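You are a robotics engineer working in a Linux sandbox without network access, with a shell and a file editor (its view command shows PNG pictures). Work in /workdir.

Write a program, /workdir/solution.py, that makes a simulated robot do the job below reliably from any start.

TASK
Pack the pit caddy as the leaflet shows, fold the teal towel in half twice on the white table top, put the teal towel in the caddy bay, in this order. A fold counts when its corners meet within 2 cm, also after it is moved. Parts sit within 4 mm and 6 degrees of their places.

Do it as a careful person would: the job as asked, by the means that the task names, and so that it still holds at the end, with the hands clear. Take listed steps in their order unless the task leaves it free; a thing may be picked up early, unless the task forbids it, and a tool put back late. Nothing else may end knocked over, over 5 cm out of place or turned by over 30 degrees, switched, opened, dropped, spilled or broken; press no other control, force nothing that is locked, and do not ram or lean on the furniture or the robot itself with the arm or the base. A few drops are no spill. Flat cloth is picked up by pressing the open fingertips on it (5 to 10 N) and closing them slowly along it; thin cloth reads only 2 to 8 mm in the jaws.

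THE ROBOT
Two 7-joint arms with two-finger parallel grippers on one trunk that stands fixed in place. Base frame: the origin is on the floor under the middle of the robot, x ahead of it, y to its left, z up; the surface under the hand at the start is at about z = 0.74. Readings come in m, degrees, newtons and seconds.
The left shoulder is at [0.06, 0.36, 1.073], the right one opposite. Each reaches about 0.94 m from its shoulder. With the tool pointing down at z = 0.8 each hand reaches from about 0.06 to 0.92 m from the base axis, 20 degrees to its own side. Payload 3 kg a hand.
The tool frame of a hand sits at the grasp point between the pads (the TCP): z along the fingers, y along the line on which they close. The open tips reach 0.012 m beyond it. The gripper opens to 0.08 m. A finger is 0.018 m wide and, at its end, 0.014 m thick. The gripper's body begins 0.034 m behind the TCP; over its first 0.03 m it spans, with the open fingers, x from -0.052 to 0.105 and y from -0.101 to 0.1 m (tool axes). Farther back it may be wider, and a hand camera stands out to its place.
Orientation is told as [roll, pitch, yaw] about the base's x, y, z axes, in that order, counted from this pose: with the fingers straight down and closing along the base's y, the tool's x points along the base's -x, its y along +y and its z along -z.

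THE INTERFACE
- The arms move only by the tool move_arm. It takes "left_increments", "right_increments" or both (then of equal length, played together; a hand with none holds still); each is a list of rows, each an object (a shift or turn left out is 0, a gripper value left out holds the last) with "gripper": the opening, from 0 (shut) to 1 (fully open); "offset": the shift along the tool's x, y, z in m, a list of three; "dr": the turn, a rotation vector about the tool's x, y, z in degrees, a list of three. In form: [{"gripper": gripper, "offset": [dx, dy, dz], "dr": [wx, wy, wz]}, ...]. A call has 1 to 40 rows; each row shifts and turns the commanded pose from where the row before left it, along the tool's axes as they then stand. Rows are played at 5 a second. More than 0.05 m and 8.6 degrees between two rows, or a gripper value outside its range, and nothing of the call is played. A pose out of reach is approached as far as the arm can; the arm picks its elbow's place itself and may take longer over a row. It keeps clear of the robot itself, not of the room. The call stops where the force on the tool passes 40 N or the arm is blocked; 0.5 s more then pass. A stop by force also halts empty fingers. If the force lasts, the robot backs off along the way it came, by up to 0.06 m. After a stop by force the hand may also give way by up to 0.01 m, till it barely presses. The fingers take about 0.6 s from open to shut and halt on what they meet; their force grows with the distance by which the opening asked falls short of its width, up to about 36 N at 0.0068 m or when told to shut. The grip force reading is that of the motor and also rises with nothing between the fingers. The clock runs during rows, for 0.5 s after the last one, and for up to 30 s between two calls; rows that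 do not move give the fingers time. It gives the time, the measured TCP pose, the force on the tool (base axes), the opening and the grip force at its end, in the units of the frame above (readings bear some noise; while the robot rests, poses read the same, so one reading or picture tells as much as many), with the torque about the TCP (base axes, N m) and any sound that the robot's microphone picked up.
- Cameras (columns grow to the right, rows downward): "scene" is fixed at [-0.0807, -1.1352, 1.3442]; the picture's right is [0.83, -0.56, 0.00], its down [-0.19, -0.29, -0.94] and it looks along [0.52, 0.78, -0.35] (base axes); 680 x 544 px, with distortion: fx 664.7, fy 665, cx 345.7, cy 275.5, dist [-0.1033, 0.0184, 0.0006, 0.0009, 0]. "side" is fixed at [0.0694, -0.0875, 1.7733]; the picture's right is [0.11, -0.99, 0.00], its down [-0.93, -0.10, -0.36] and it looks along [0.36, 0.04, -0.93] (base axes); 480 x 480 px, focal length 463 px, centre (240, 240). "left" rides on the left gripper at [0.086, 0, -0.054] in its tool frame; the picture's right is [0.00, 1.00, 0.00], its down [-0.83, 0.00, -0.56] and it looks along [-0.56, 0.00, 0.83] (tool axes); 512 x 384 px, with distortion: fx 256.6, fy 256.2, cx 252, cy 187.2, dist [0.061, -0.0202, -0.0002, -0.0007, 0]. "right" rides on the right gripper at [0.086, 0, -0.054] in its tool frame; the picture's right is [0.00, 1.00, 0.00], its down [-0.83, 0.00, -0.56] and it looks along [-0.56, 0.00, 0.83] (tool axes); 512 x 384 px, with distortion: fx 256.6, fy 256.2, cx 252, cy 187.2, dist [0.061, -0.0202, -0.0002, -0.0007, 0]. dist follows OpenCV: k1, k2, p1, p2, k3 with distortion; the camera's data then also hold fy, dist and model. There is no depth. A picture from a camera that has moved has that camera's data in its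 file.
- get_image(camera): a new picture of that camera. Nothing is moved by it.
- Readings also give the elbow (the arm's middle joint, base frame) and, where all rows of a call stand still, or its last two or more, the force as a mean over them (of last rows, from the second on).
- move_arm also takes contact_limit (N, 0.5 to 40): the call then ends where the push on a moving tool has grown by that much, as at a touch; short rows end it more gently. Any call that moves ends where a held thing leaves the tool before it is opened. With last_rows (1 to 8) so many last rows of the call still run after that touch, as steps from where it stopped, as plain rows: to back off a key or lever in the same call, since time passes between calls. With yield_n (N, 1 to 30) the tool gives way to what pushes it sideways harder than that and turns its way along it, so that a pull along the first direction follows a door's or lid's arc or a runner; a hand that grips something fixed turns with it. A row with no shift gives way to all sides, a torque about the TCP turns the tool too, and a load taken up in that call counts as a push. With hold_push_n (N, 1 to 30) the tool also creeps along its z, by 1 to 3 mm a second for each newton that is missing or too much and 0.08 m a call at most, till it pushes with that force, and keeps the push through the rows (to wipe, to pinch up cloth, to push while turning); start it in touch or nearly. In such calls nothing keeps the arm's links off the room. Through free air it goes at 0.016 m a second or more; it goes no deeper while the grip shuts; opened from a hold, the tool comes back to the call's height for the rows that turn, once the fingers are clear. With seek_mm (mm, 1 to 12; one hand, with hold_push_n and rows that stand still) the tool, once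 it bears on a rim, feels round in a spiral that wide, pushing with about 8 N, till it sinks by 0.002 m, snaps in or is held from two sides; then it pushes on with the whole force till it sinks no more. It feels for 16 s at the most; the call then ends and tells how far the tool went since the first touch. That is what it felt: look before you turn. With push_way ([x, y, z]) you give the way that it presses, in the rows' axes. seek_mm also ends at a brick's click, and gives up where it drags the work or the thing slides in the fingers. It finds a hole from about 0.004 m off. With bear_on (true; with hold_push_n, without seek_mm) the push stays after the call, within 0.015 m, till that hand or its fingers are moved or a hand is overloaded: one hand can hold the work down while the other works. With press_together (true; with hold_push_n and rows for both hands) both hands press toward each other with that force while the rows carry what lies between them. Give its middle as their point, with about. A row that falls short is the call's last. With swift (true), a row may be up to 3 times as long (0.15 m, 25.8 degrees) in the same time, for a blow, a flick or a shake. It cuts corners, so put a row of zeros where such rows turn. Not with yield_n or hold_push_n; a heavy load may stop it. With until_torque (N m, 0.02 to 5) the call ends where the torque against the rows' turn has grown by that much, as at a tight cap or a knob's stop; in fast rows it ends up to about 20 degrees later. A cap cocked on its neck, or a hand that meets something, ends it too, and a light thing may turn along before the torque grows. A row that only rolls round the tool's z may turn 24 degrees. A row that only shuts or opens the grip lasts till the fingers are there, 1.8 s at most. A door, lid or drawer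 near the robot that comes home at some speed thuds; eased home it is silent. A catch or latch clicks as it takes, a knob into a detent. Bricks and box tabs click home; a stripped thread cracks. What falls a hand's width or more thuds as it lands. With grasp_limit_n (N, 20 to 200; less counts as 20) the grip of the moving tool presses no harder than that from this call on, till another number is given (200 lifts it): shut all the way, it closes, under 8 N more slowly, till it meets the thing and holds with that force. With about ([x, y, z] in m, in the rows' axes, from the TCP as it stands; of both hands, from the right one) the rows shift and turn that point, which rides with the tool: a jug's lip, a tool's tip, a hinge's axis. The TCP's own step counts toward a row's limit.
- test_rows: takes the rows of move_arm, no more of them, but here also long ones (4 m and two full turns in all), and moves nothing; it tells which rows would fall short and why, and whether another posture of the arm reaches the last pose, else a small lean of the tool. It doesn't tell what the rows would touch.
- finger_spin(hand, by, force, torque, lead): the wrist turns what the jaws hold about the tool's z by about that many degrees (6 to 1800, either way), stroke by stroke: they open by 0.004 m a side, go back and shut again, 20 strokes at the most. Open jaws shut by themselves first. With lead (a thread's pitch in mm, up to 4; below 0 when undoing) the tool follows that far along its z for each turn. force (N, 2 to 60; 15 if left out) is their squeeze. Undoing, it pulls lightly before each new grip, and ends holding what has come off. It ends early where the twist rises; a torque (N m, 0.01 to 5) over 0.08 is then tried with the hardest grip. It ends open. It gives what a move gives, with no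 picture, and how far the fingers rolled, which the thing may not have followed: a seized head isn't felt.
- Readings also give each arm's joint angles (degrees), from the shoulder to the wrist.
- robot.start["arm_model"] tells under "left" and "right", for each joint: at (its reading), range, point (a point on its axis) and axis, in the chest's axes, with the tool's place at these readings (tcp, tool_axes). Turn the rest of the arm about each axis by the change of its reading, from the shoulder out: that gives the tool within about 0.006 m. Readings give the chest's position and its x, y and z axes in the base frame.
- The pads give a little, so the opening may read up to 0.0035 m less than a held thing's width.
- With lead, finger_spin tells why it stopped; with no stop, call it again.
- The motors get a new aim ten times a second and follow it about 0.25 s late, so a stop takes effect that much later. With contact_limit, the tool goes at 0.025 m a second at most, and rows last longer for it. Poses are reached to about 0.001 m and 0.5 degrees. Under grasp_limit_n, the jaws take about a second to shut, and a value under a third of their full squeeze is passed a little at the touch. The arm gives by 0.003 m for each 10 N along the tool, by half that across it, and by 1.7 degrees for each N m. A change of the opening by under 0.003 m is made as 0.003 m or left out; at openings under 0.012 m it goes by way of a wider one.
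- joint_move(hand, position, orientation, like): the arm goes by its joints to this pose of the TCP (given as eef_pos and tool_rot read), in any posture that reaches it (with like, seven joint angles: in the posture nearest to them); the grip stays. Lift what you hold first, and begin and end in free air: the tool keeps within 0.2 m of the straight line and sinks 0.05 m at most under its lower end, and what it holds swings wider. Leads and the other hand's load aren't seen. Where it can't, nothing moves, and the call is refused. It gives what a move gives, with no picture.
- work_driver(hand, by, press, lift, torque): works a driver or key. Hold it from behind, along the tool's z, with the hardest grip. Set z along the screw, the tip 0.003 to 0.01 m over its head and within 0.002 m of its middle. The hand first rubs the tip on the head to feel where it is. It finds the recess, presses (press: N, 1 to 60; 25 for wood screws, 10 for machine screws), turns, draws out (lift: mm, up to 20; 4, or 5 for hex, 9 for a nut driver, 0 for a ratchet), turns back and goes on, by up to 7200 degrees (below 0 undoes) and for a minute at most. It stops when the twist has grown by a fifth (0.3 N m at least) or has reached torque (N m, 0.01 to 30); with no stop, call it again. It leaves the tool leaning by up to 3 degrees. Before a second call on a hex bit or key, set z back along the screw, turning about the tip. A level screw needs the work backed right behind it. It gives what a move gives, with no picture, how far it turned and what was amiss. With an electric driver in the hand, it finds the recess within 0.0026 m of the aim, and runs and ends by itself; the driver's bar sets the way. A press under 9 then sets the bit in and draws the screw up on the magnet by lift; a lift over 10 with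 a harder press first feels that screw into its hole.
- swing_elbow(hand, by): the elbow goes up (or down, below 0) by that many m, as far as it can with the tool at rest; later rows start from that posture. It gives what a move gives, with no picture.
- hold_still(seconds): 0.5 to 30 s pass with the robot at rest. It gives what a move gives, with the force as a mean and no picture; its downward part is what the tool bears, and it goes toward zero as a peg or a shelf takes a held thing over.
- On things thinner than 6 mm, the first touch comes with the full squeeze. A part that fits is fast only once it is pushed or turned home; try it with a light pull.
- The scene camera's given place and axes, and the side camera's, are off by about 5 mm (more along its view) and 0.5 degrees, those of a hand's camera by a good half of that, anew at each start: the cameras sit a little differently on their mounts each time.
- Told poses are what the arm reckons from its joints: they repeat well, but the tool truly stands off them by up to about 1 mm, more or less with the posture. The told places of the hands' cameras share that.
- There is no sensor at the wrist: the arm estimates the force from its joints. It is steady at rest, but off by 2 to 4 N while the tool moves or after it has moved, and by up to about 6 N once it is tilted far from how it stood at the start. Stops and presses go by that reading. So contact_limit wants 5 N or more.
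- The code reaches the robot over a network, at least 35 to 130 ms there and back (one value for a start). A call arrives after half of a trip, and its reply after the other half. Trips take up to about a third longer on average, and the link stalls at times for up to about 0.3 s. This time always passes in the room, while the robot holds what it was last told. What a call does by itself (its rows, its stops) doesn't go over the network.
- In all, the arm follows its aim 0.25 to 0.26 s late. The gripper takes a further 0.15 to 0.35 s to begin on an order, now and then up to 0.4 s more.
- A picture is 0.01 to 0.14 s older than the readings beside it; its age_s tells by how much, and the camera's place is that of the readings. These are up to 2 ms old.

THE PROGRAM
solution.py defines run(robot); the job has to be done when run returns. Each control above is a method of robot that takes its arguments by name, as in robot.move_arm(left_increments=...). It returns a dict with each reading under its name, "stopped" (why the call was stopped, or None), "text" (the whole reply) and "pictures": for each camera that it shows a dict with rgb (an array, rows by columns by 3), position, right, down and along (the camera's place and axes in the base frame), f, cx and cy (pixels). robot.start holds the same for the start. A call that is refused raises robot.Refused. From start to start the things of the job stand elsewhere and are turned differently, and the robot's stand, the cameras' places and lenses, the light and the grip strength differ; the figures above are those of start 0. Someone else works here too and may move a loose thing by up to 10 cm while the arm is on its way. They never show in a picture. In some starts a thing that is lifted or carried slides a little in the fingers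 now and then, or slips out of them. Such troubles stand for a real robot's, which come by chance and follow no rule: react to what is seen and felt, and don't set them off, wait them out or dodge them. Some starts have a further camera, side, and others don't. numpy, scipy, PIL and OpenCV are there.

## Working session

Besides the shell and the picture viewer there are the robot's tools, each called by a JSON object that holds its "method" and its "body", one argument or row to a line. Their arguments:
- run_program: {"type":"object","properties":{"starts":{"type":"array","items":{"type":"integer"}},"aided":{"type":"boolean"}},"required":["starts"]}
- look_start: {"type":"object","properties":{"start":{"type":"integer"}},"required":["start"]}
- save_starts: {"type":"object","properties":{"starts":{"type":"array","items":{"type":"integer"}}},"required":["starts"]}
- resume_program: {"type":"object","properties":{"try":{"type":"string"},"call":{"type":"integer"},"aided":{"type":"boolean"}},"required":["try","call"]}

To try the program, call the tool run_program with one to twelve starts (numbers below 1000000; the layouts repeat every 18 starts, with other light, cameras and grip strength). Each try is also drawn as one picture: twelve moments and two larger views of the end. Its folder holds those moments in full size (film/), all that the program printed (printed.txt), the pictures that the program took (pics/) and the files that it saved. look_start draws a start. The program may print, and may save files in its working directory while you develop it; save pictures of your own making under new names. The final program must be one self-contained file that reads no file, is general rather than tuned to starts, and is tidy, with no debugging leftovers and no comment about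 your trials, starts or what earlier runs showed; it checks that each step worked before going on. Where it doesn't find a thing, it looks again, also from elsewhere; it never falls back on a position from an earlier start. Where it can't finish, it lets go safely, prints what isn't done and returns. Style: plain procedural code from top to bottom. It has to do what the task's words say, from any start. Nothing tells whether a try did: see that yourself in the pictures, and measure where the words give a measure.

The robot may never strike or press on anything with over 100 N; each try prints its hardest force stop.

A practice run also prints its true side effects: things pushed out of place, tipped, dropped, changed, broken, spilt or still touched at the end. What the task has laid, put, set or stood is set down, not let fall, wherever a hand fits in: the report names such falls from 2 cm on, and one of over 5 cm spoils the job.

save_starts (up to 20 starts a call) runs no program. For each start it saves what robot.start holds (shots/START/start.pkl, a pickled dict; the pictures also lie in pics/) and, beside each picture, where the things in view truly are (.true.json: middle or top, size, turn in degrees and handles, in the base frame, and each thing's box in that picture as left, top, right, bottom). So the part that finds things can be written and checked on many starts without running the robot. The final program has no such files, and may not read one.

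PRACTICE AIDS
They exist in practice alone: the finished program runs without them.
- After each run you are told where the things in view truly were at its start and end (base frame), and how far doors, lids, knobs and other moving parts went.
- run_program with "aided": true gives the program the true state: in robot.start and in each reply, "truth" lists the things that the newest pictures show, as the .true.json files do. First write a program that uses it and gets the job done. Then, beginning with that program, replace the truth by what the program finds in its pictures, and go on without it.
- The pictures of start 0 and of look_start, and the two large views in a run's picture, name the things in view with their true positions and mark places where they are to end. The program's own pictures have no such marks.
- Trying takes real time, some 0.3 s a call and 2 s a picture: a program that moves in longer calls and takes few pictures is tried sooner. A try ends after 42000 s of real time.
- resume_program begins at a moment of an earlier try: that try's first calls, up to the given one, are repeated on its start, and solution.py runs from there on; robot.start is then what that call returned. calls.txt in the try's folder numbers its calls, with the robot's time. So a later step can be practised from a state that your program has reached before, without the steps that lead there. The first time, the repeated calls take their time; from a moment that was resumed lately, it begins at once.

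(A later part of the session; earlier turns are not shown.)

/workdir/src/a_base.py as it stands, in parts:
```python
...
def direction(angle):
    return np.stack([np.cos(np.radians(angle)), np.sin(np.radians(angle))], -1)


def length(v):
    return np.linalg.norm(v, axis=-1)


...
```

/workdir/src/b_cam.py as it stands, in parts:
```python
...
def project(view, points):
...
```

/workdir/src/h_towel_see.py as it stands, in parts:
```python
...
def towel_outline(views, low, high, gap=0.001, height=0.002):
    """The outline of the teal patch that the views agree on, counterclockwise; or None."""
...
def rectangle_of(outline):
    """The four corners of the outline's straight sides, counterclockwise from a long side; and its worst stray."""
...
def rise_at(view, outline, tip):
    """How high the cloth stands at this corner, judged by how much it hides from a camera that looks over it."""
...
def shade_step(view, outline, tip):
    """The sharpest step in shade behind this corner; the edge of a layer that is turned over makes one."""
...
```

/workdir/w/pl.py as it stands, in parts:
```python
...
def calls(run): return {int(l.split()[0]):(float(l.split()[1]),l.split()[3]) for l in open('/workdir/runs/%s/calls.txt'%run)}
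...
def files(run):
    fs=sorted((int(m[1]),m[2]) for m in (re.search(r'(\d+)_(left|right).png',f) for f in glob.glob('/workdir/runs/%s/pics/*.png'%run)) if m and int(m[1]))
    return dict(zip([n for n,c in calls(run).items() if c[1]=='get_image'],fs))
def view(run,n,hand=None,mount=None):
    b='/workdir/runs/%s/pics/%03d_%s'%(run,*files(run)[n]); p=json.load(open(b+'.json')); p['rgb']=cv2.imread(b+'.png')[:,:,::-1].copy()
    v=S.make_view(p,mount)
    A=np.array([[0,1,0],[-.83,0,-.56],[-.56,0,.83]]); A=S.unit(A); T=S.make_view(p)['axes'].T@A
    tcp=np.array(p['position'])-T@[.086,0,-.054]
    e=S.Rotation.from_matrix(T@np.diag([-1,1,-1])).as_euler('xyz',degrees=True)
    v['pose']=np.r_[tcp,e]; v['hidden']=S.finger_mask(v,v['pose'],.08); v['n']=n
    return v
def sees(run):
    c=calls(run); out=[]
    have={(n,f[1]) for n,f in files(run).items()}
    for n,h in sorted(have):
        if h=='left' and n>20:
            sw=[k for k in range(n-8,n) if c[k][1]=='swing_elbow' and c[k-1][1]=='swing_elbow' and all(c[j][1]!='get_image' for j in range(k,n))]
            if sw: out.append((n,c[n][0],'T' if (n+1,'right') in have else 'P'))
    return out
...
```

View /workdir/w/m_107_133.png

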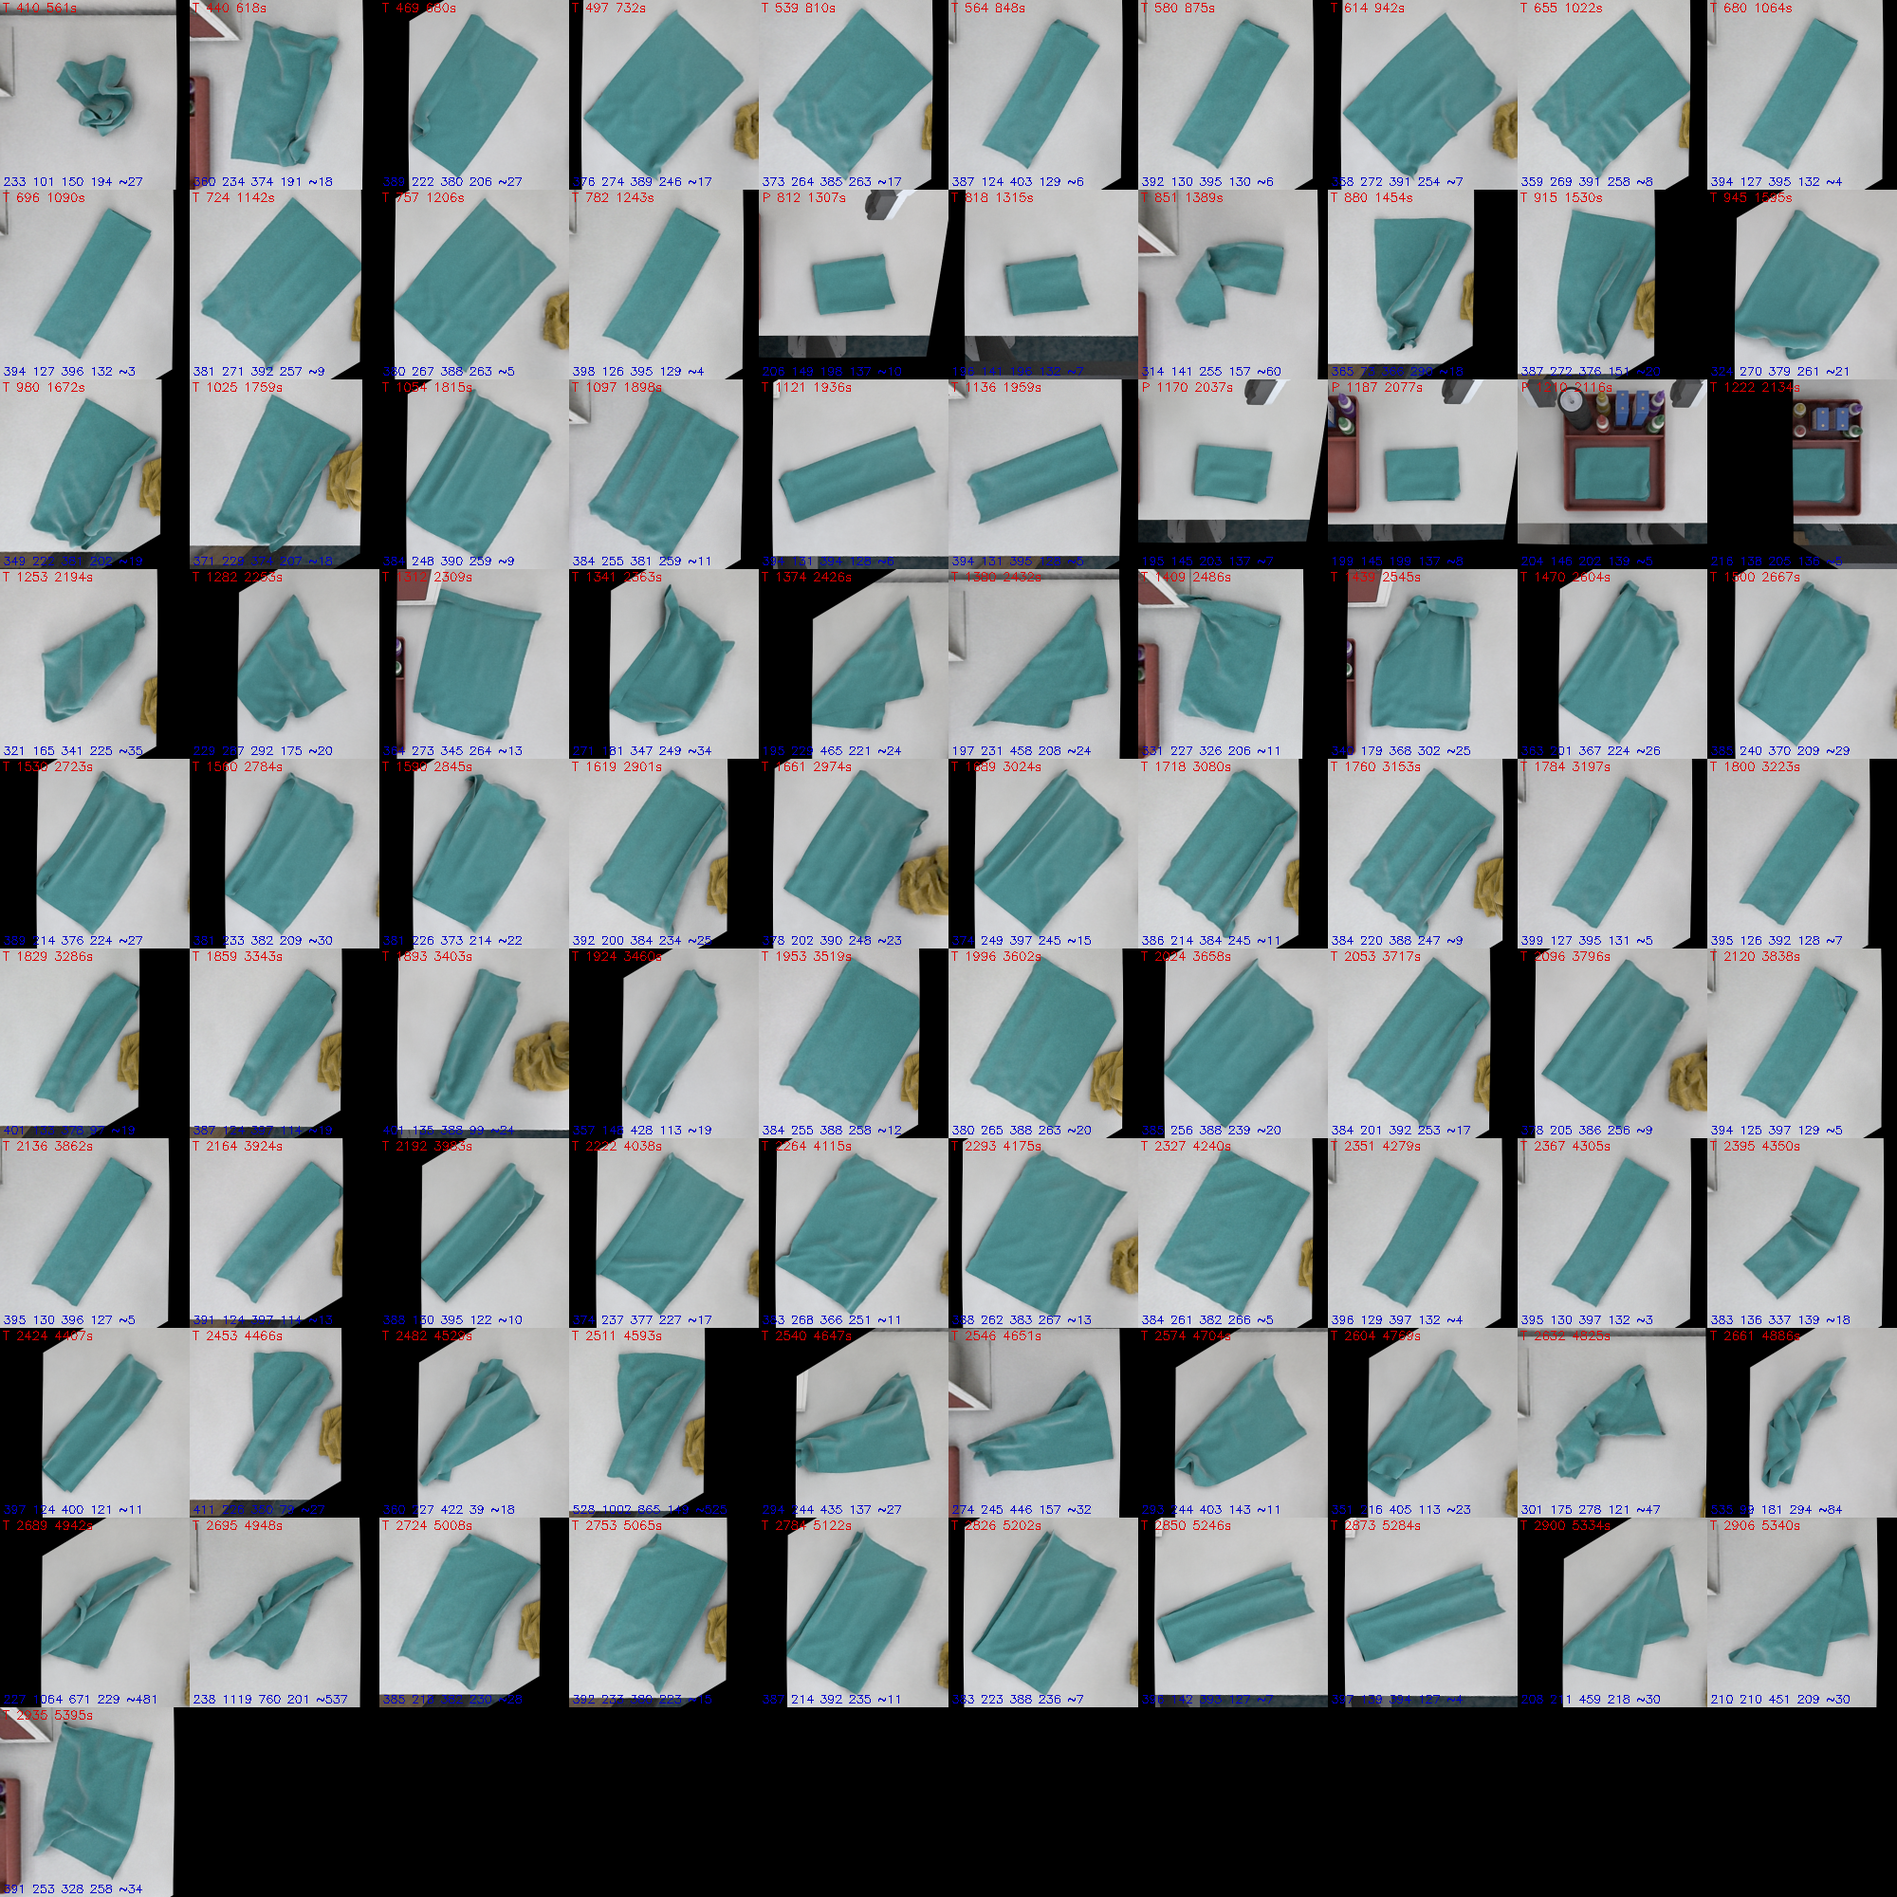

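View /workdir/w/m_107_134.png

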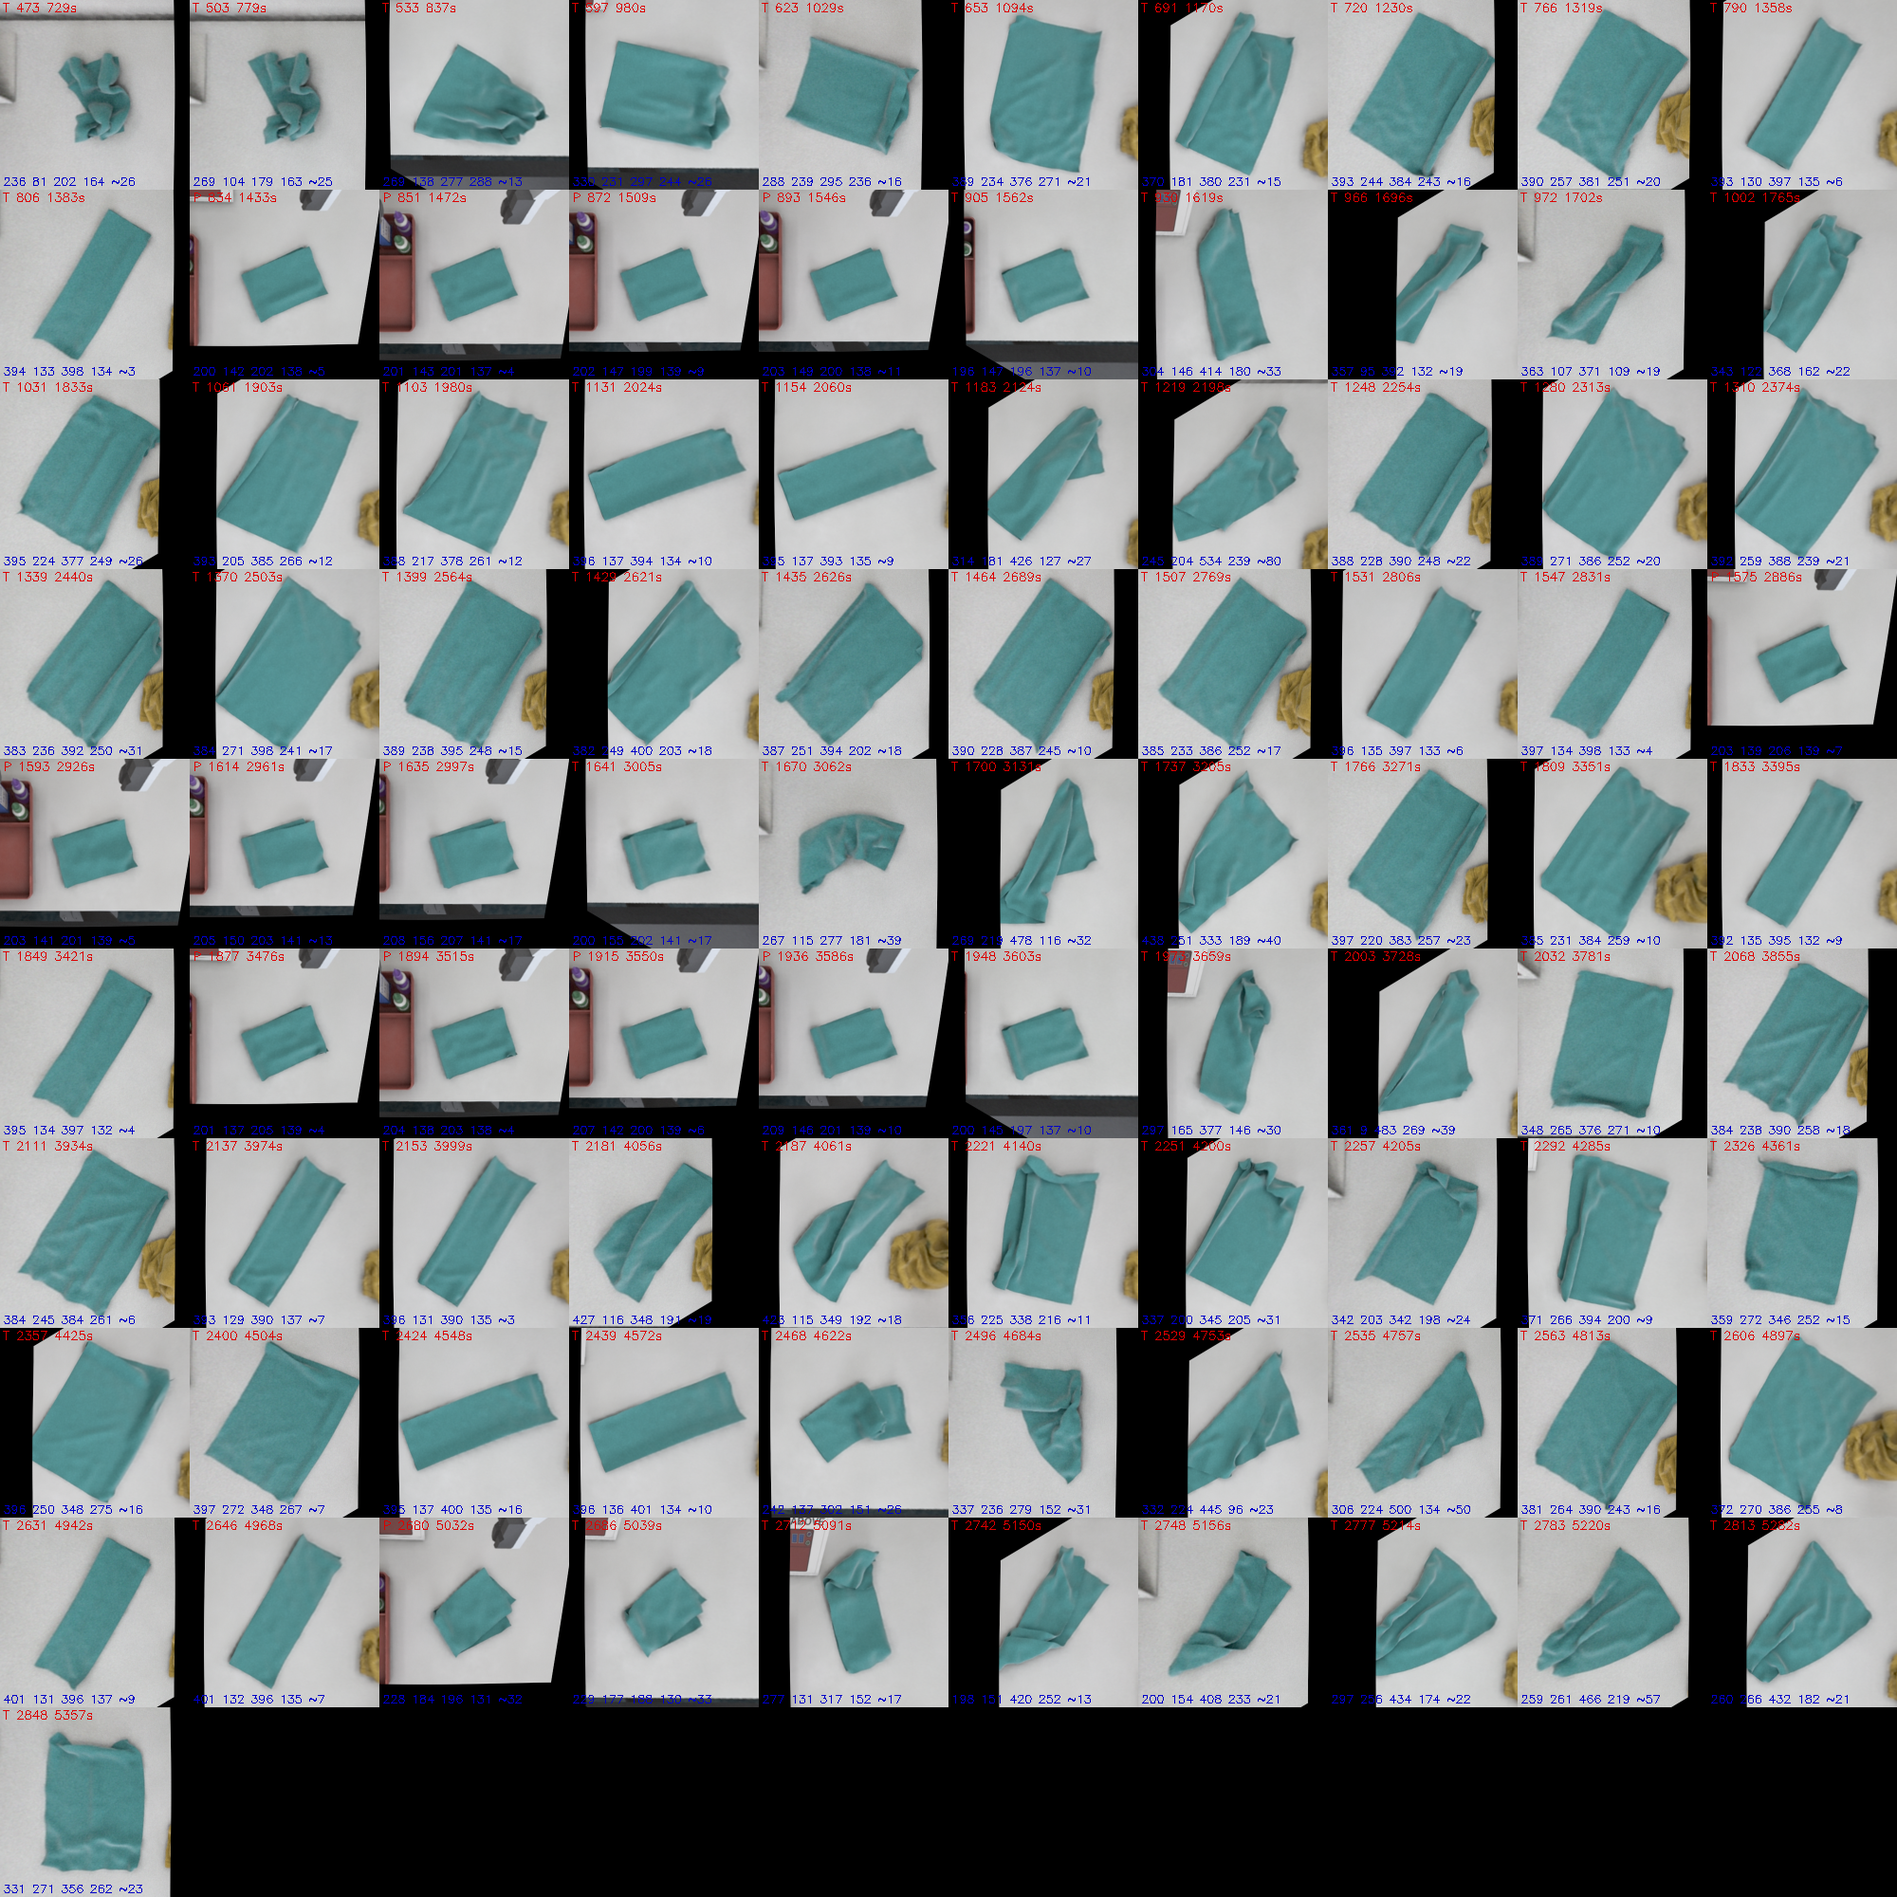

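View /workdir/w/m_107_126.png

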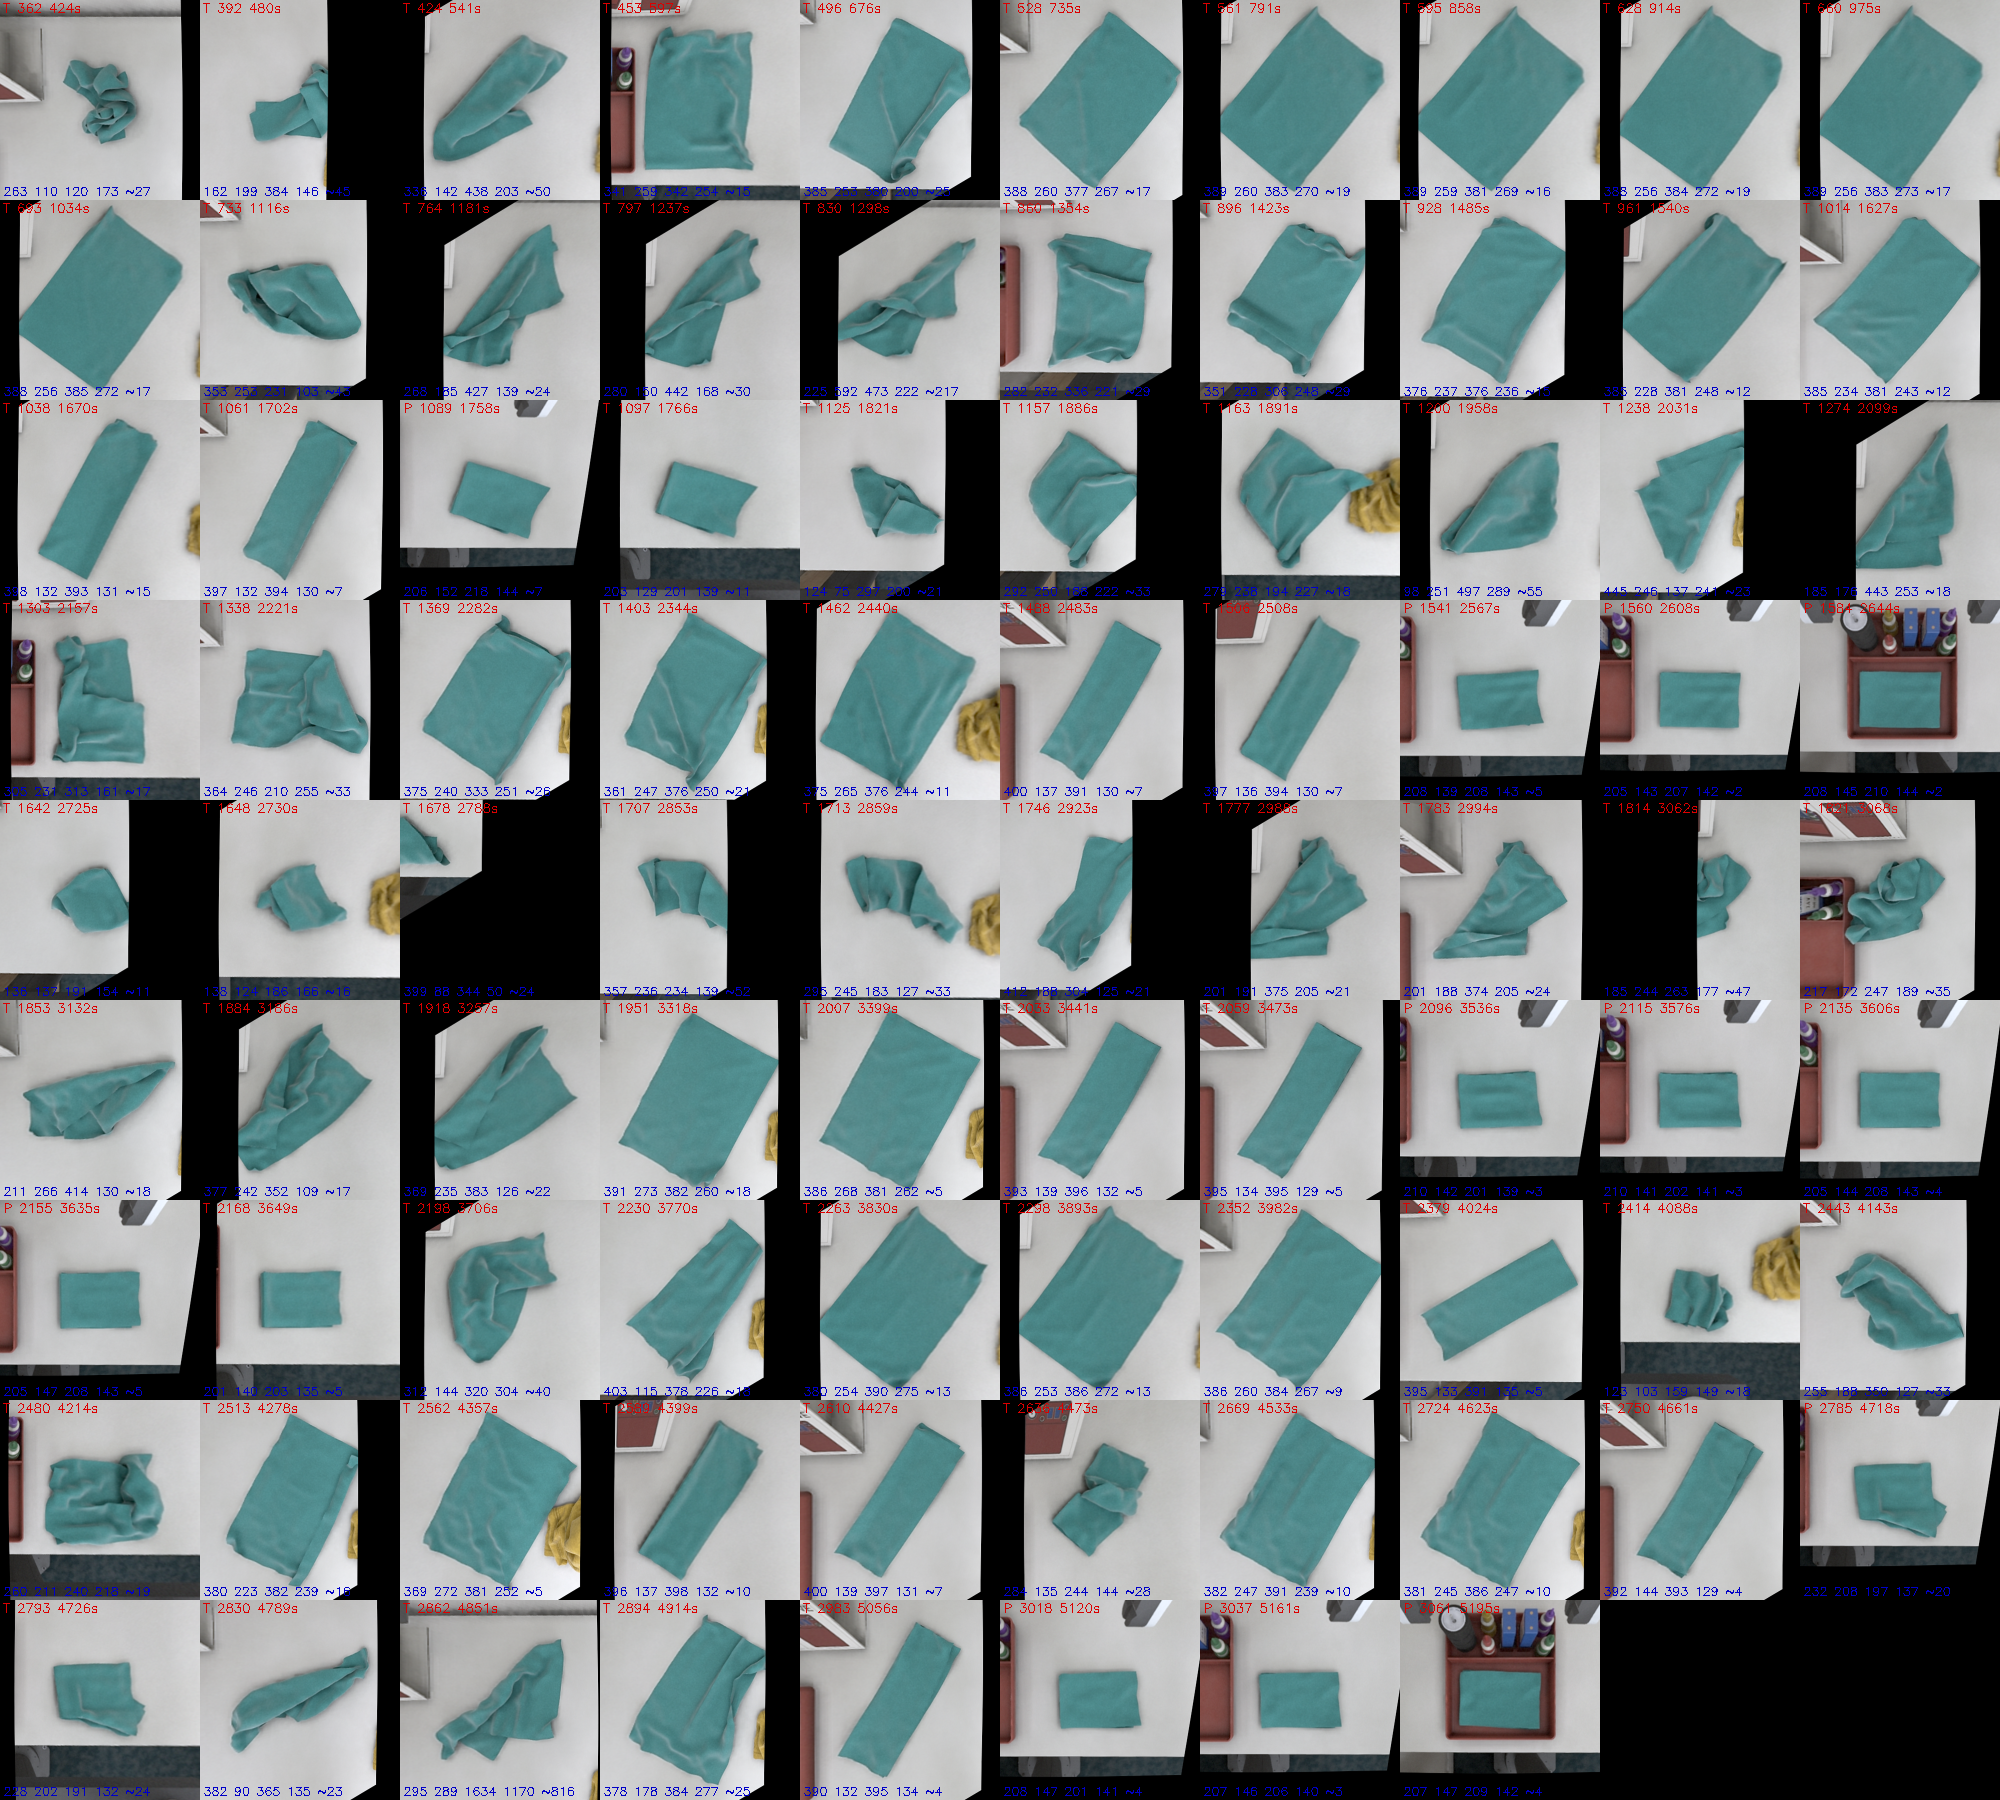

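```bash
cd /workdir/w && cat > t90.py <<'E'
from pl import *
import pickle
out=[]
for s in range(126,138):
    run='107_start%d'%s; ss=sees(run); c=calls(run); fs=files(run)
    for n,t,k in ss:
        if k!='P': continue
        nx=[m for m in range(n+1,n+9) if m in fs and fs[m][1]=='left']
        if not nx: continue
        near=view(run,nx[0])
        if abs(near['pose'][4])>3: continue
        v=view(run,n); o=S.towel_outline([v],np.array([.15,-.6]),np.array([.95,.65]),height=.004)
        cs=S.rectangle_of(o)[0]; want=near['pose'][:2]+.11*S.direction(near['pose'][5]); tip=cs[S.length(cs-want).argmin()]
        r=dict(s=s,n=n,m=nx[0],o=o,tip=tip,h=near['pose'][2]-.74)
        print(s,n,'h %.3f'%r['h'],'shade %.3f %.3f'%(S.shade_step(v,o,tip),S.shade_step(near,o,tip)),'rise %.1f lack %.1f'%(1000*S.rise_at(near,o,tip),1000*S.length(o-tip).min()),tip,(S.length(np.roll(cs,-1,0)-cs)*1000).round())
        uv=S.project(near,np.r_[tip,.745]).astype(int); im=np.pad(near['raw'][:,:,::-1],((100,100),(100,100),(0,0)))[uv[1]+100-30:uv[1]+100+60,uv[0]+100-65:uv[0]+100+65]
        im=cv2.resize(im,None,fx=2.5,fy=2.5,interpolation=cv2.INTER_CUBIC); cv2.putText(im,'%d %d'%(s,n),(3,14),0,.5,(0,0,255),1); r['im']=im; out.append(r)
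pickle.dump(out,open('t90.pkl','wb'))
ims=[r['im'] for r in out]
while len(ims)%6: ims.append(ims[0]*0)
cv2.imwrite('a.png',np.vstack([np.hstack(ims[i:i+6]) for i in range(0,len(ims),6)]))
E
time python3 t90.py
```

```text
126 1560 h 0.065 shade 0.030 0.023 rise 16.0 lack 0.6 [ 0.478 -0.22 ] [204. 143. 206. 142.]
126 1584 h 0.066 shade 0.025 0.020 rise 23.5 lack 1.0 [0.472 0.078] [207. 145. 209. 144.]
126 2115 h 0.065 shade 0.025 0.020 rise 17.5 lack 4.7 [ 0.485 -0.227] [210. 141. 201. 141.]
126 2135 h 0.066 shade 0.015 0.017 rise 19.0 lack 3.0 [ 0.497 -0.253] [204. 142. 207. 143.]
126 2155 h 0.066 shade 0.018 0.021 rise 18.5 lack 3.8 [ 0.508 -0.263] [205. 147. 208. 142.]
126 3037 h 0.065 shade 0.028 0.028 rise 12.0 lack 2.2 [ 0.479 -0.219] [206. 146. 205. 140.]
126 3061 h 0.065 shade 0.029 0.027 rise 16.5 lack 2.5 [0.473 0.072] [206. 146. 208. 142.]
127 732 h 0.066 shade 0.039 0.024 rise 2.5 lack 4.5 [ 0.485 -0.216] [198. 137. 199. 137.]
127 755 h 0.065 shade 0.026 0.025 rise 5.5 lack 4.2 [0.473 0.082] [202. 138. 199. 138.]
128 1312 h 0.064 shade 0.027 0.020 rise 10.0 lack 0.2 [ 0.429 -0.159] [197. 138. 198. 136.]
128 1332 h 0.065 shade 0.026 0.024 rise 8.5 lack 0.7 [ 0.443 -0.176] [192. 140. 199. 136.]
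128 1352 h 0.065 shade 0.031 0.026 rise 7.0 lack 0.8 [ 0.45  -0.185] [193. 140. 197. 136.]
128 1377 h 0.066 shade 0.034 0.023 rise 15.5 lack 1.1 [0.422 0.13 ] [199. 140. 200. 136.]
128 2321 h 0.066 shade 0.043 0.030 rise 16.5 lack 2.1 [ 0.46 -0.15] [199. 137. 198. 139.]
128 2340 h 0.065 shade 0.043 0.048 rise 7.5 lack 2.7 [ 0.501 -0.183] [200. 145. 197. 135.]
128 2362 h 0.066 shade 0.045 0.040 rise 12.5 lack 3.5 [0.436 0.133] [200. 142. 197. 136.]
129 765 h 0.065 shade 0.021 0.030 rise 12.0 lack 2.8 [0.373 0.077] [201. 138. 198. 139.]
129 788 h 0.065 shade 0.020 0.016 rise 19.0 lack 1.9 [0.332 0.382] [205. 139. 204. 140.]
129 1069 h 0.065 shade 0.028 0.037 rise 12.0 lack 1.7 [0.377 0.076] [200. 138. 201. 138.]
129 1092 h 0.064 shade 0.030 0.021 rise 18.0 lack 1.4 [0.331 0.383] [204. 140. 202. 140.]
130 2030 h 0.065 shade 0.033 0.027 rise 12.5 lack 7.6 [ 0.484 -0.208] [204. 144. 199. 136.]
130 2050 h 0.065 shade 0.026 0.022 rise 7.5 lack 7.5 [ 0.499 -0.239] [199. 140. 203. 140.]
130 2074 h 0.065 shade 0.022 0.017 rise 15.0 lack 2.7 [0.48  0.082] [205. 141. 204. 140.]
131 1689 h 0.065 shade 0.041 0.023 rise 10.0 lack 5.1 [ 0.543 -0.149] [200. 139. 199. 136.]
131 1713 h 0.066 shade 0.035 0.028 rise 15.0 lack 4.1 [0.475 0.085] [202. 142. 201. 137.]
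132 907 h 0.065 shade 0.030 0.024 rise 17.0 lack 0.6 [0.28  0.035] [202. 145. 206. 139.]
132 930 h 0.066 shade 0.030 0.027 rise 16.5 lack 1.2 [ 0.257 -0.004] [204. 150. 200. 137.]
132 1197 h 0.066 shade 0.084 0.026 rise 12.5 lack 10.9 [0.49  0.071] [207. 147. 203. 139.]
132 1218 h 0.066 shade 0.027 0.016 rise 15.5 lack 3.8 [0.428 0.337] [207. 144. 207. 140.]
133 1187 h 0.065 shade 0.030 0.031 rise 11.5 lack 11.8 [ 0.341 -0.074] [198. 145. 198. 137.]
133 1210 h 0.066 shade 0.112 0.046 rise 12.5 lack 8.1 [0.336 0.232] [204. 146. 201. 138.]
134 851 h 0.065 shade 0.027 0.041 rise 13.5 lack 1.1 [0.353 0.024] [201. 143. 201. 138.]
134 872 h 0.065 shade 0.033 0.042 rise 11.5 lack 1.0 [0.348 0.005] [201. 147. 198. 138.]
134 893 h 0.065 shade 0.031 0.040 rise 11.5 lack 0.8 [ 0.344 -0.011] [202. 149. 199. 138.]
134 1593 h 0.065 shade 0.045 0.039 rise 23.0 lack 1.9 [0.339 0.019] [203. 141. 201. 139.]
134 1614 h 0.066 shade 0.059 0.081 rise 16.0 lack 2.8 [ 0.322 -0.025] [205. 151. 202. 140.]
134 1894 h 0.065 shade 0.073 0.095 rise 15.5 lack 1.5 [0.349 0.022] [203. 138. 203. 138.]
134 1915 h 0.064 shade 0.045 0.056 rise 12.5 lack 1.8 [ 0.34  -0.009] [206. 142. 199. 139.]
134 1936 h 0.065 shade 0.041 0.058 rise 12.0 lack 2.4 [ 0.333 -0.033] [208. 146. 201. 139.]
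135 520 h 0.064 shade 0.018 0.016 rise 4.0 lack 2.8 [ 0.431 -0.07 ] [202. 141. 201. 139.]
135 542 h 0.066 shade 0.020 0.017 rise 8.0 lack 2.2 [0.43  0.229] [205. 145. 205. 139.]
136 569 h 0.065 shade 0.027 0.020 rise 7.0 lack 4.4 [ 0.469 -0.075] [204. 145. 204. 140.]
136 591 h 0.065 shade 0.034 0.022 rise 12.0 lack 4.4 [0.468 0.225] [208. 145. 211. 143.]
137 982 h 0.066 shade 0.029 0.025 rise 16.5 lack 1.7 [ 0.491 -0.109] [198. 140. 199. 137.]
137 1002 h 0.065 shade 0.027 0.020 rise 13.5 lack 1.0 [ 0.501 -0.121] [196. 142. 199. 138.]
137 1023 h 0.065 shade 0.025 0.020 rise 17.5 lack 2.3 [0.48  0.189] [202. 146. 205. 139.]
real	0m6.805s
user	0m10.983s
sys	0m0.820s
```

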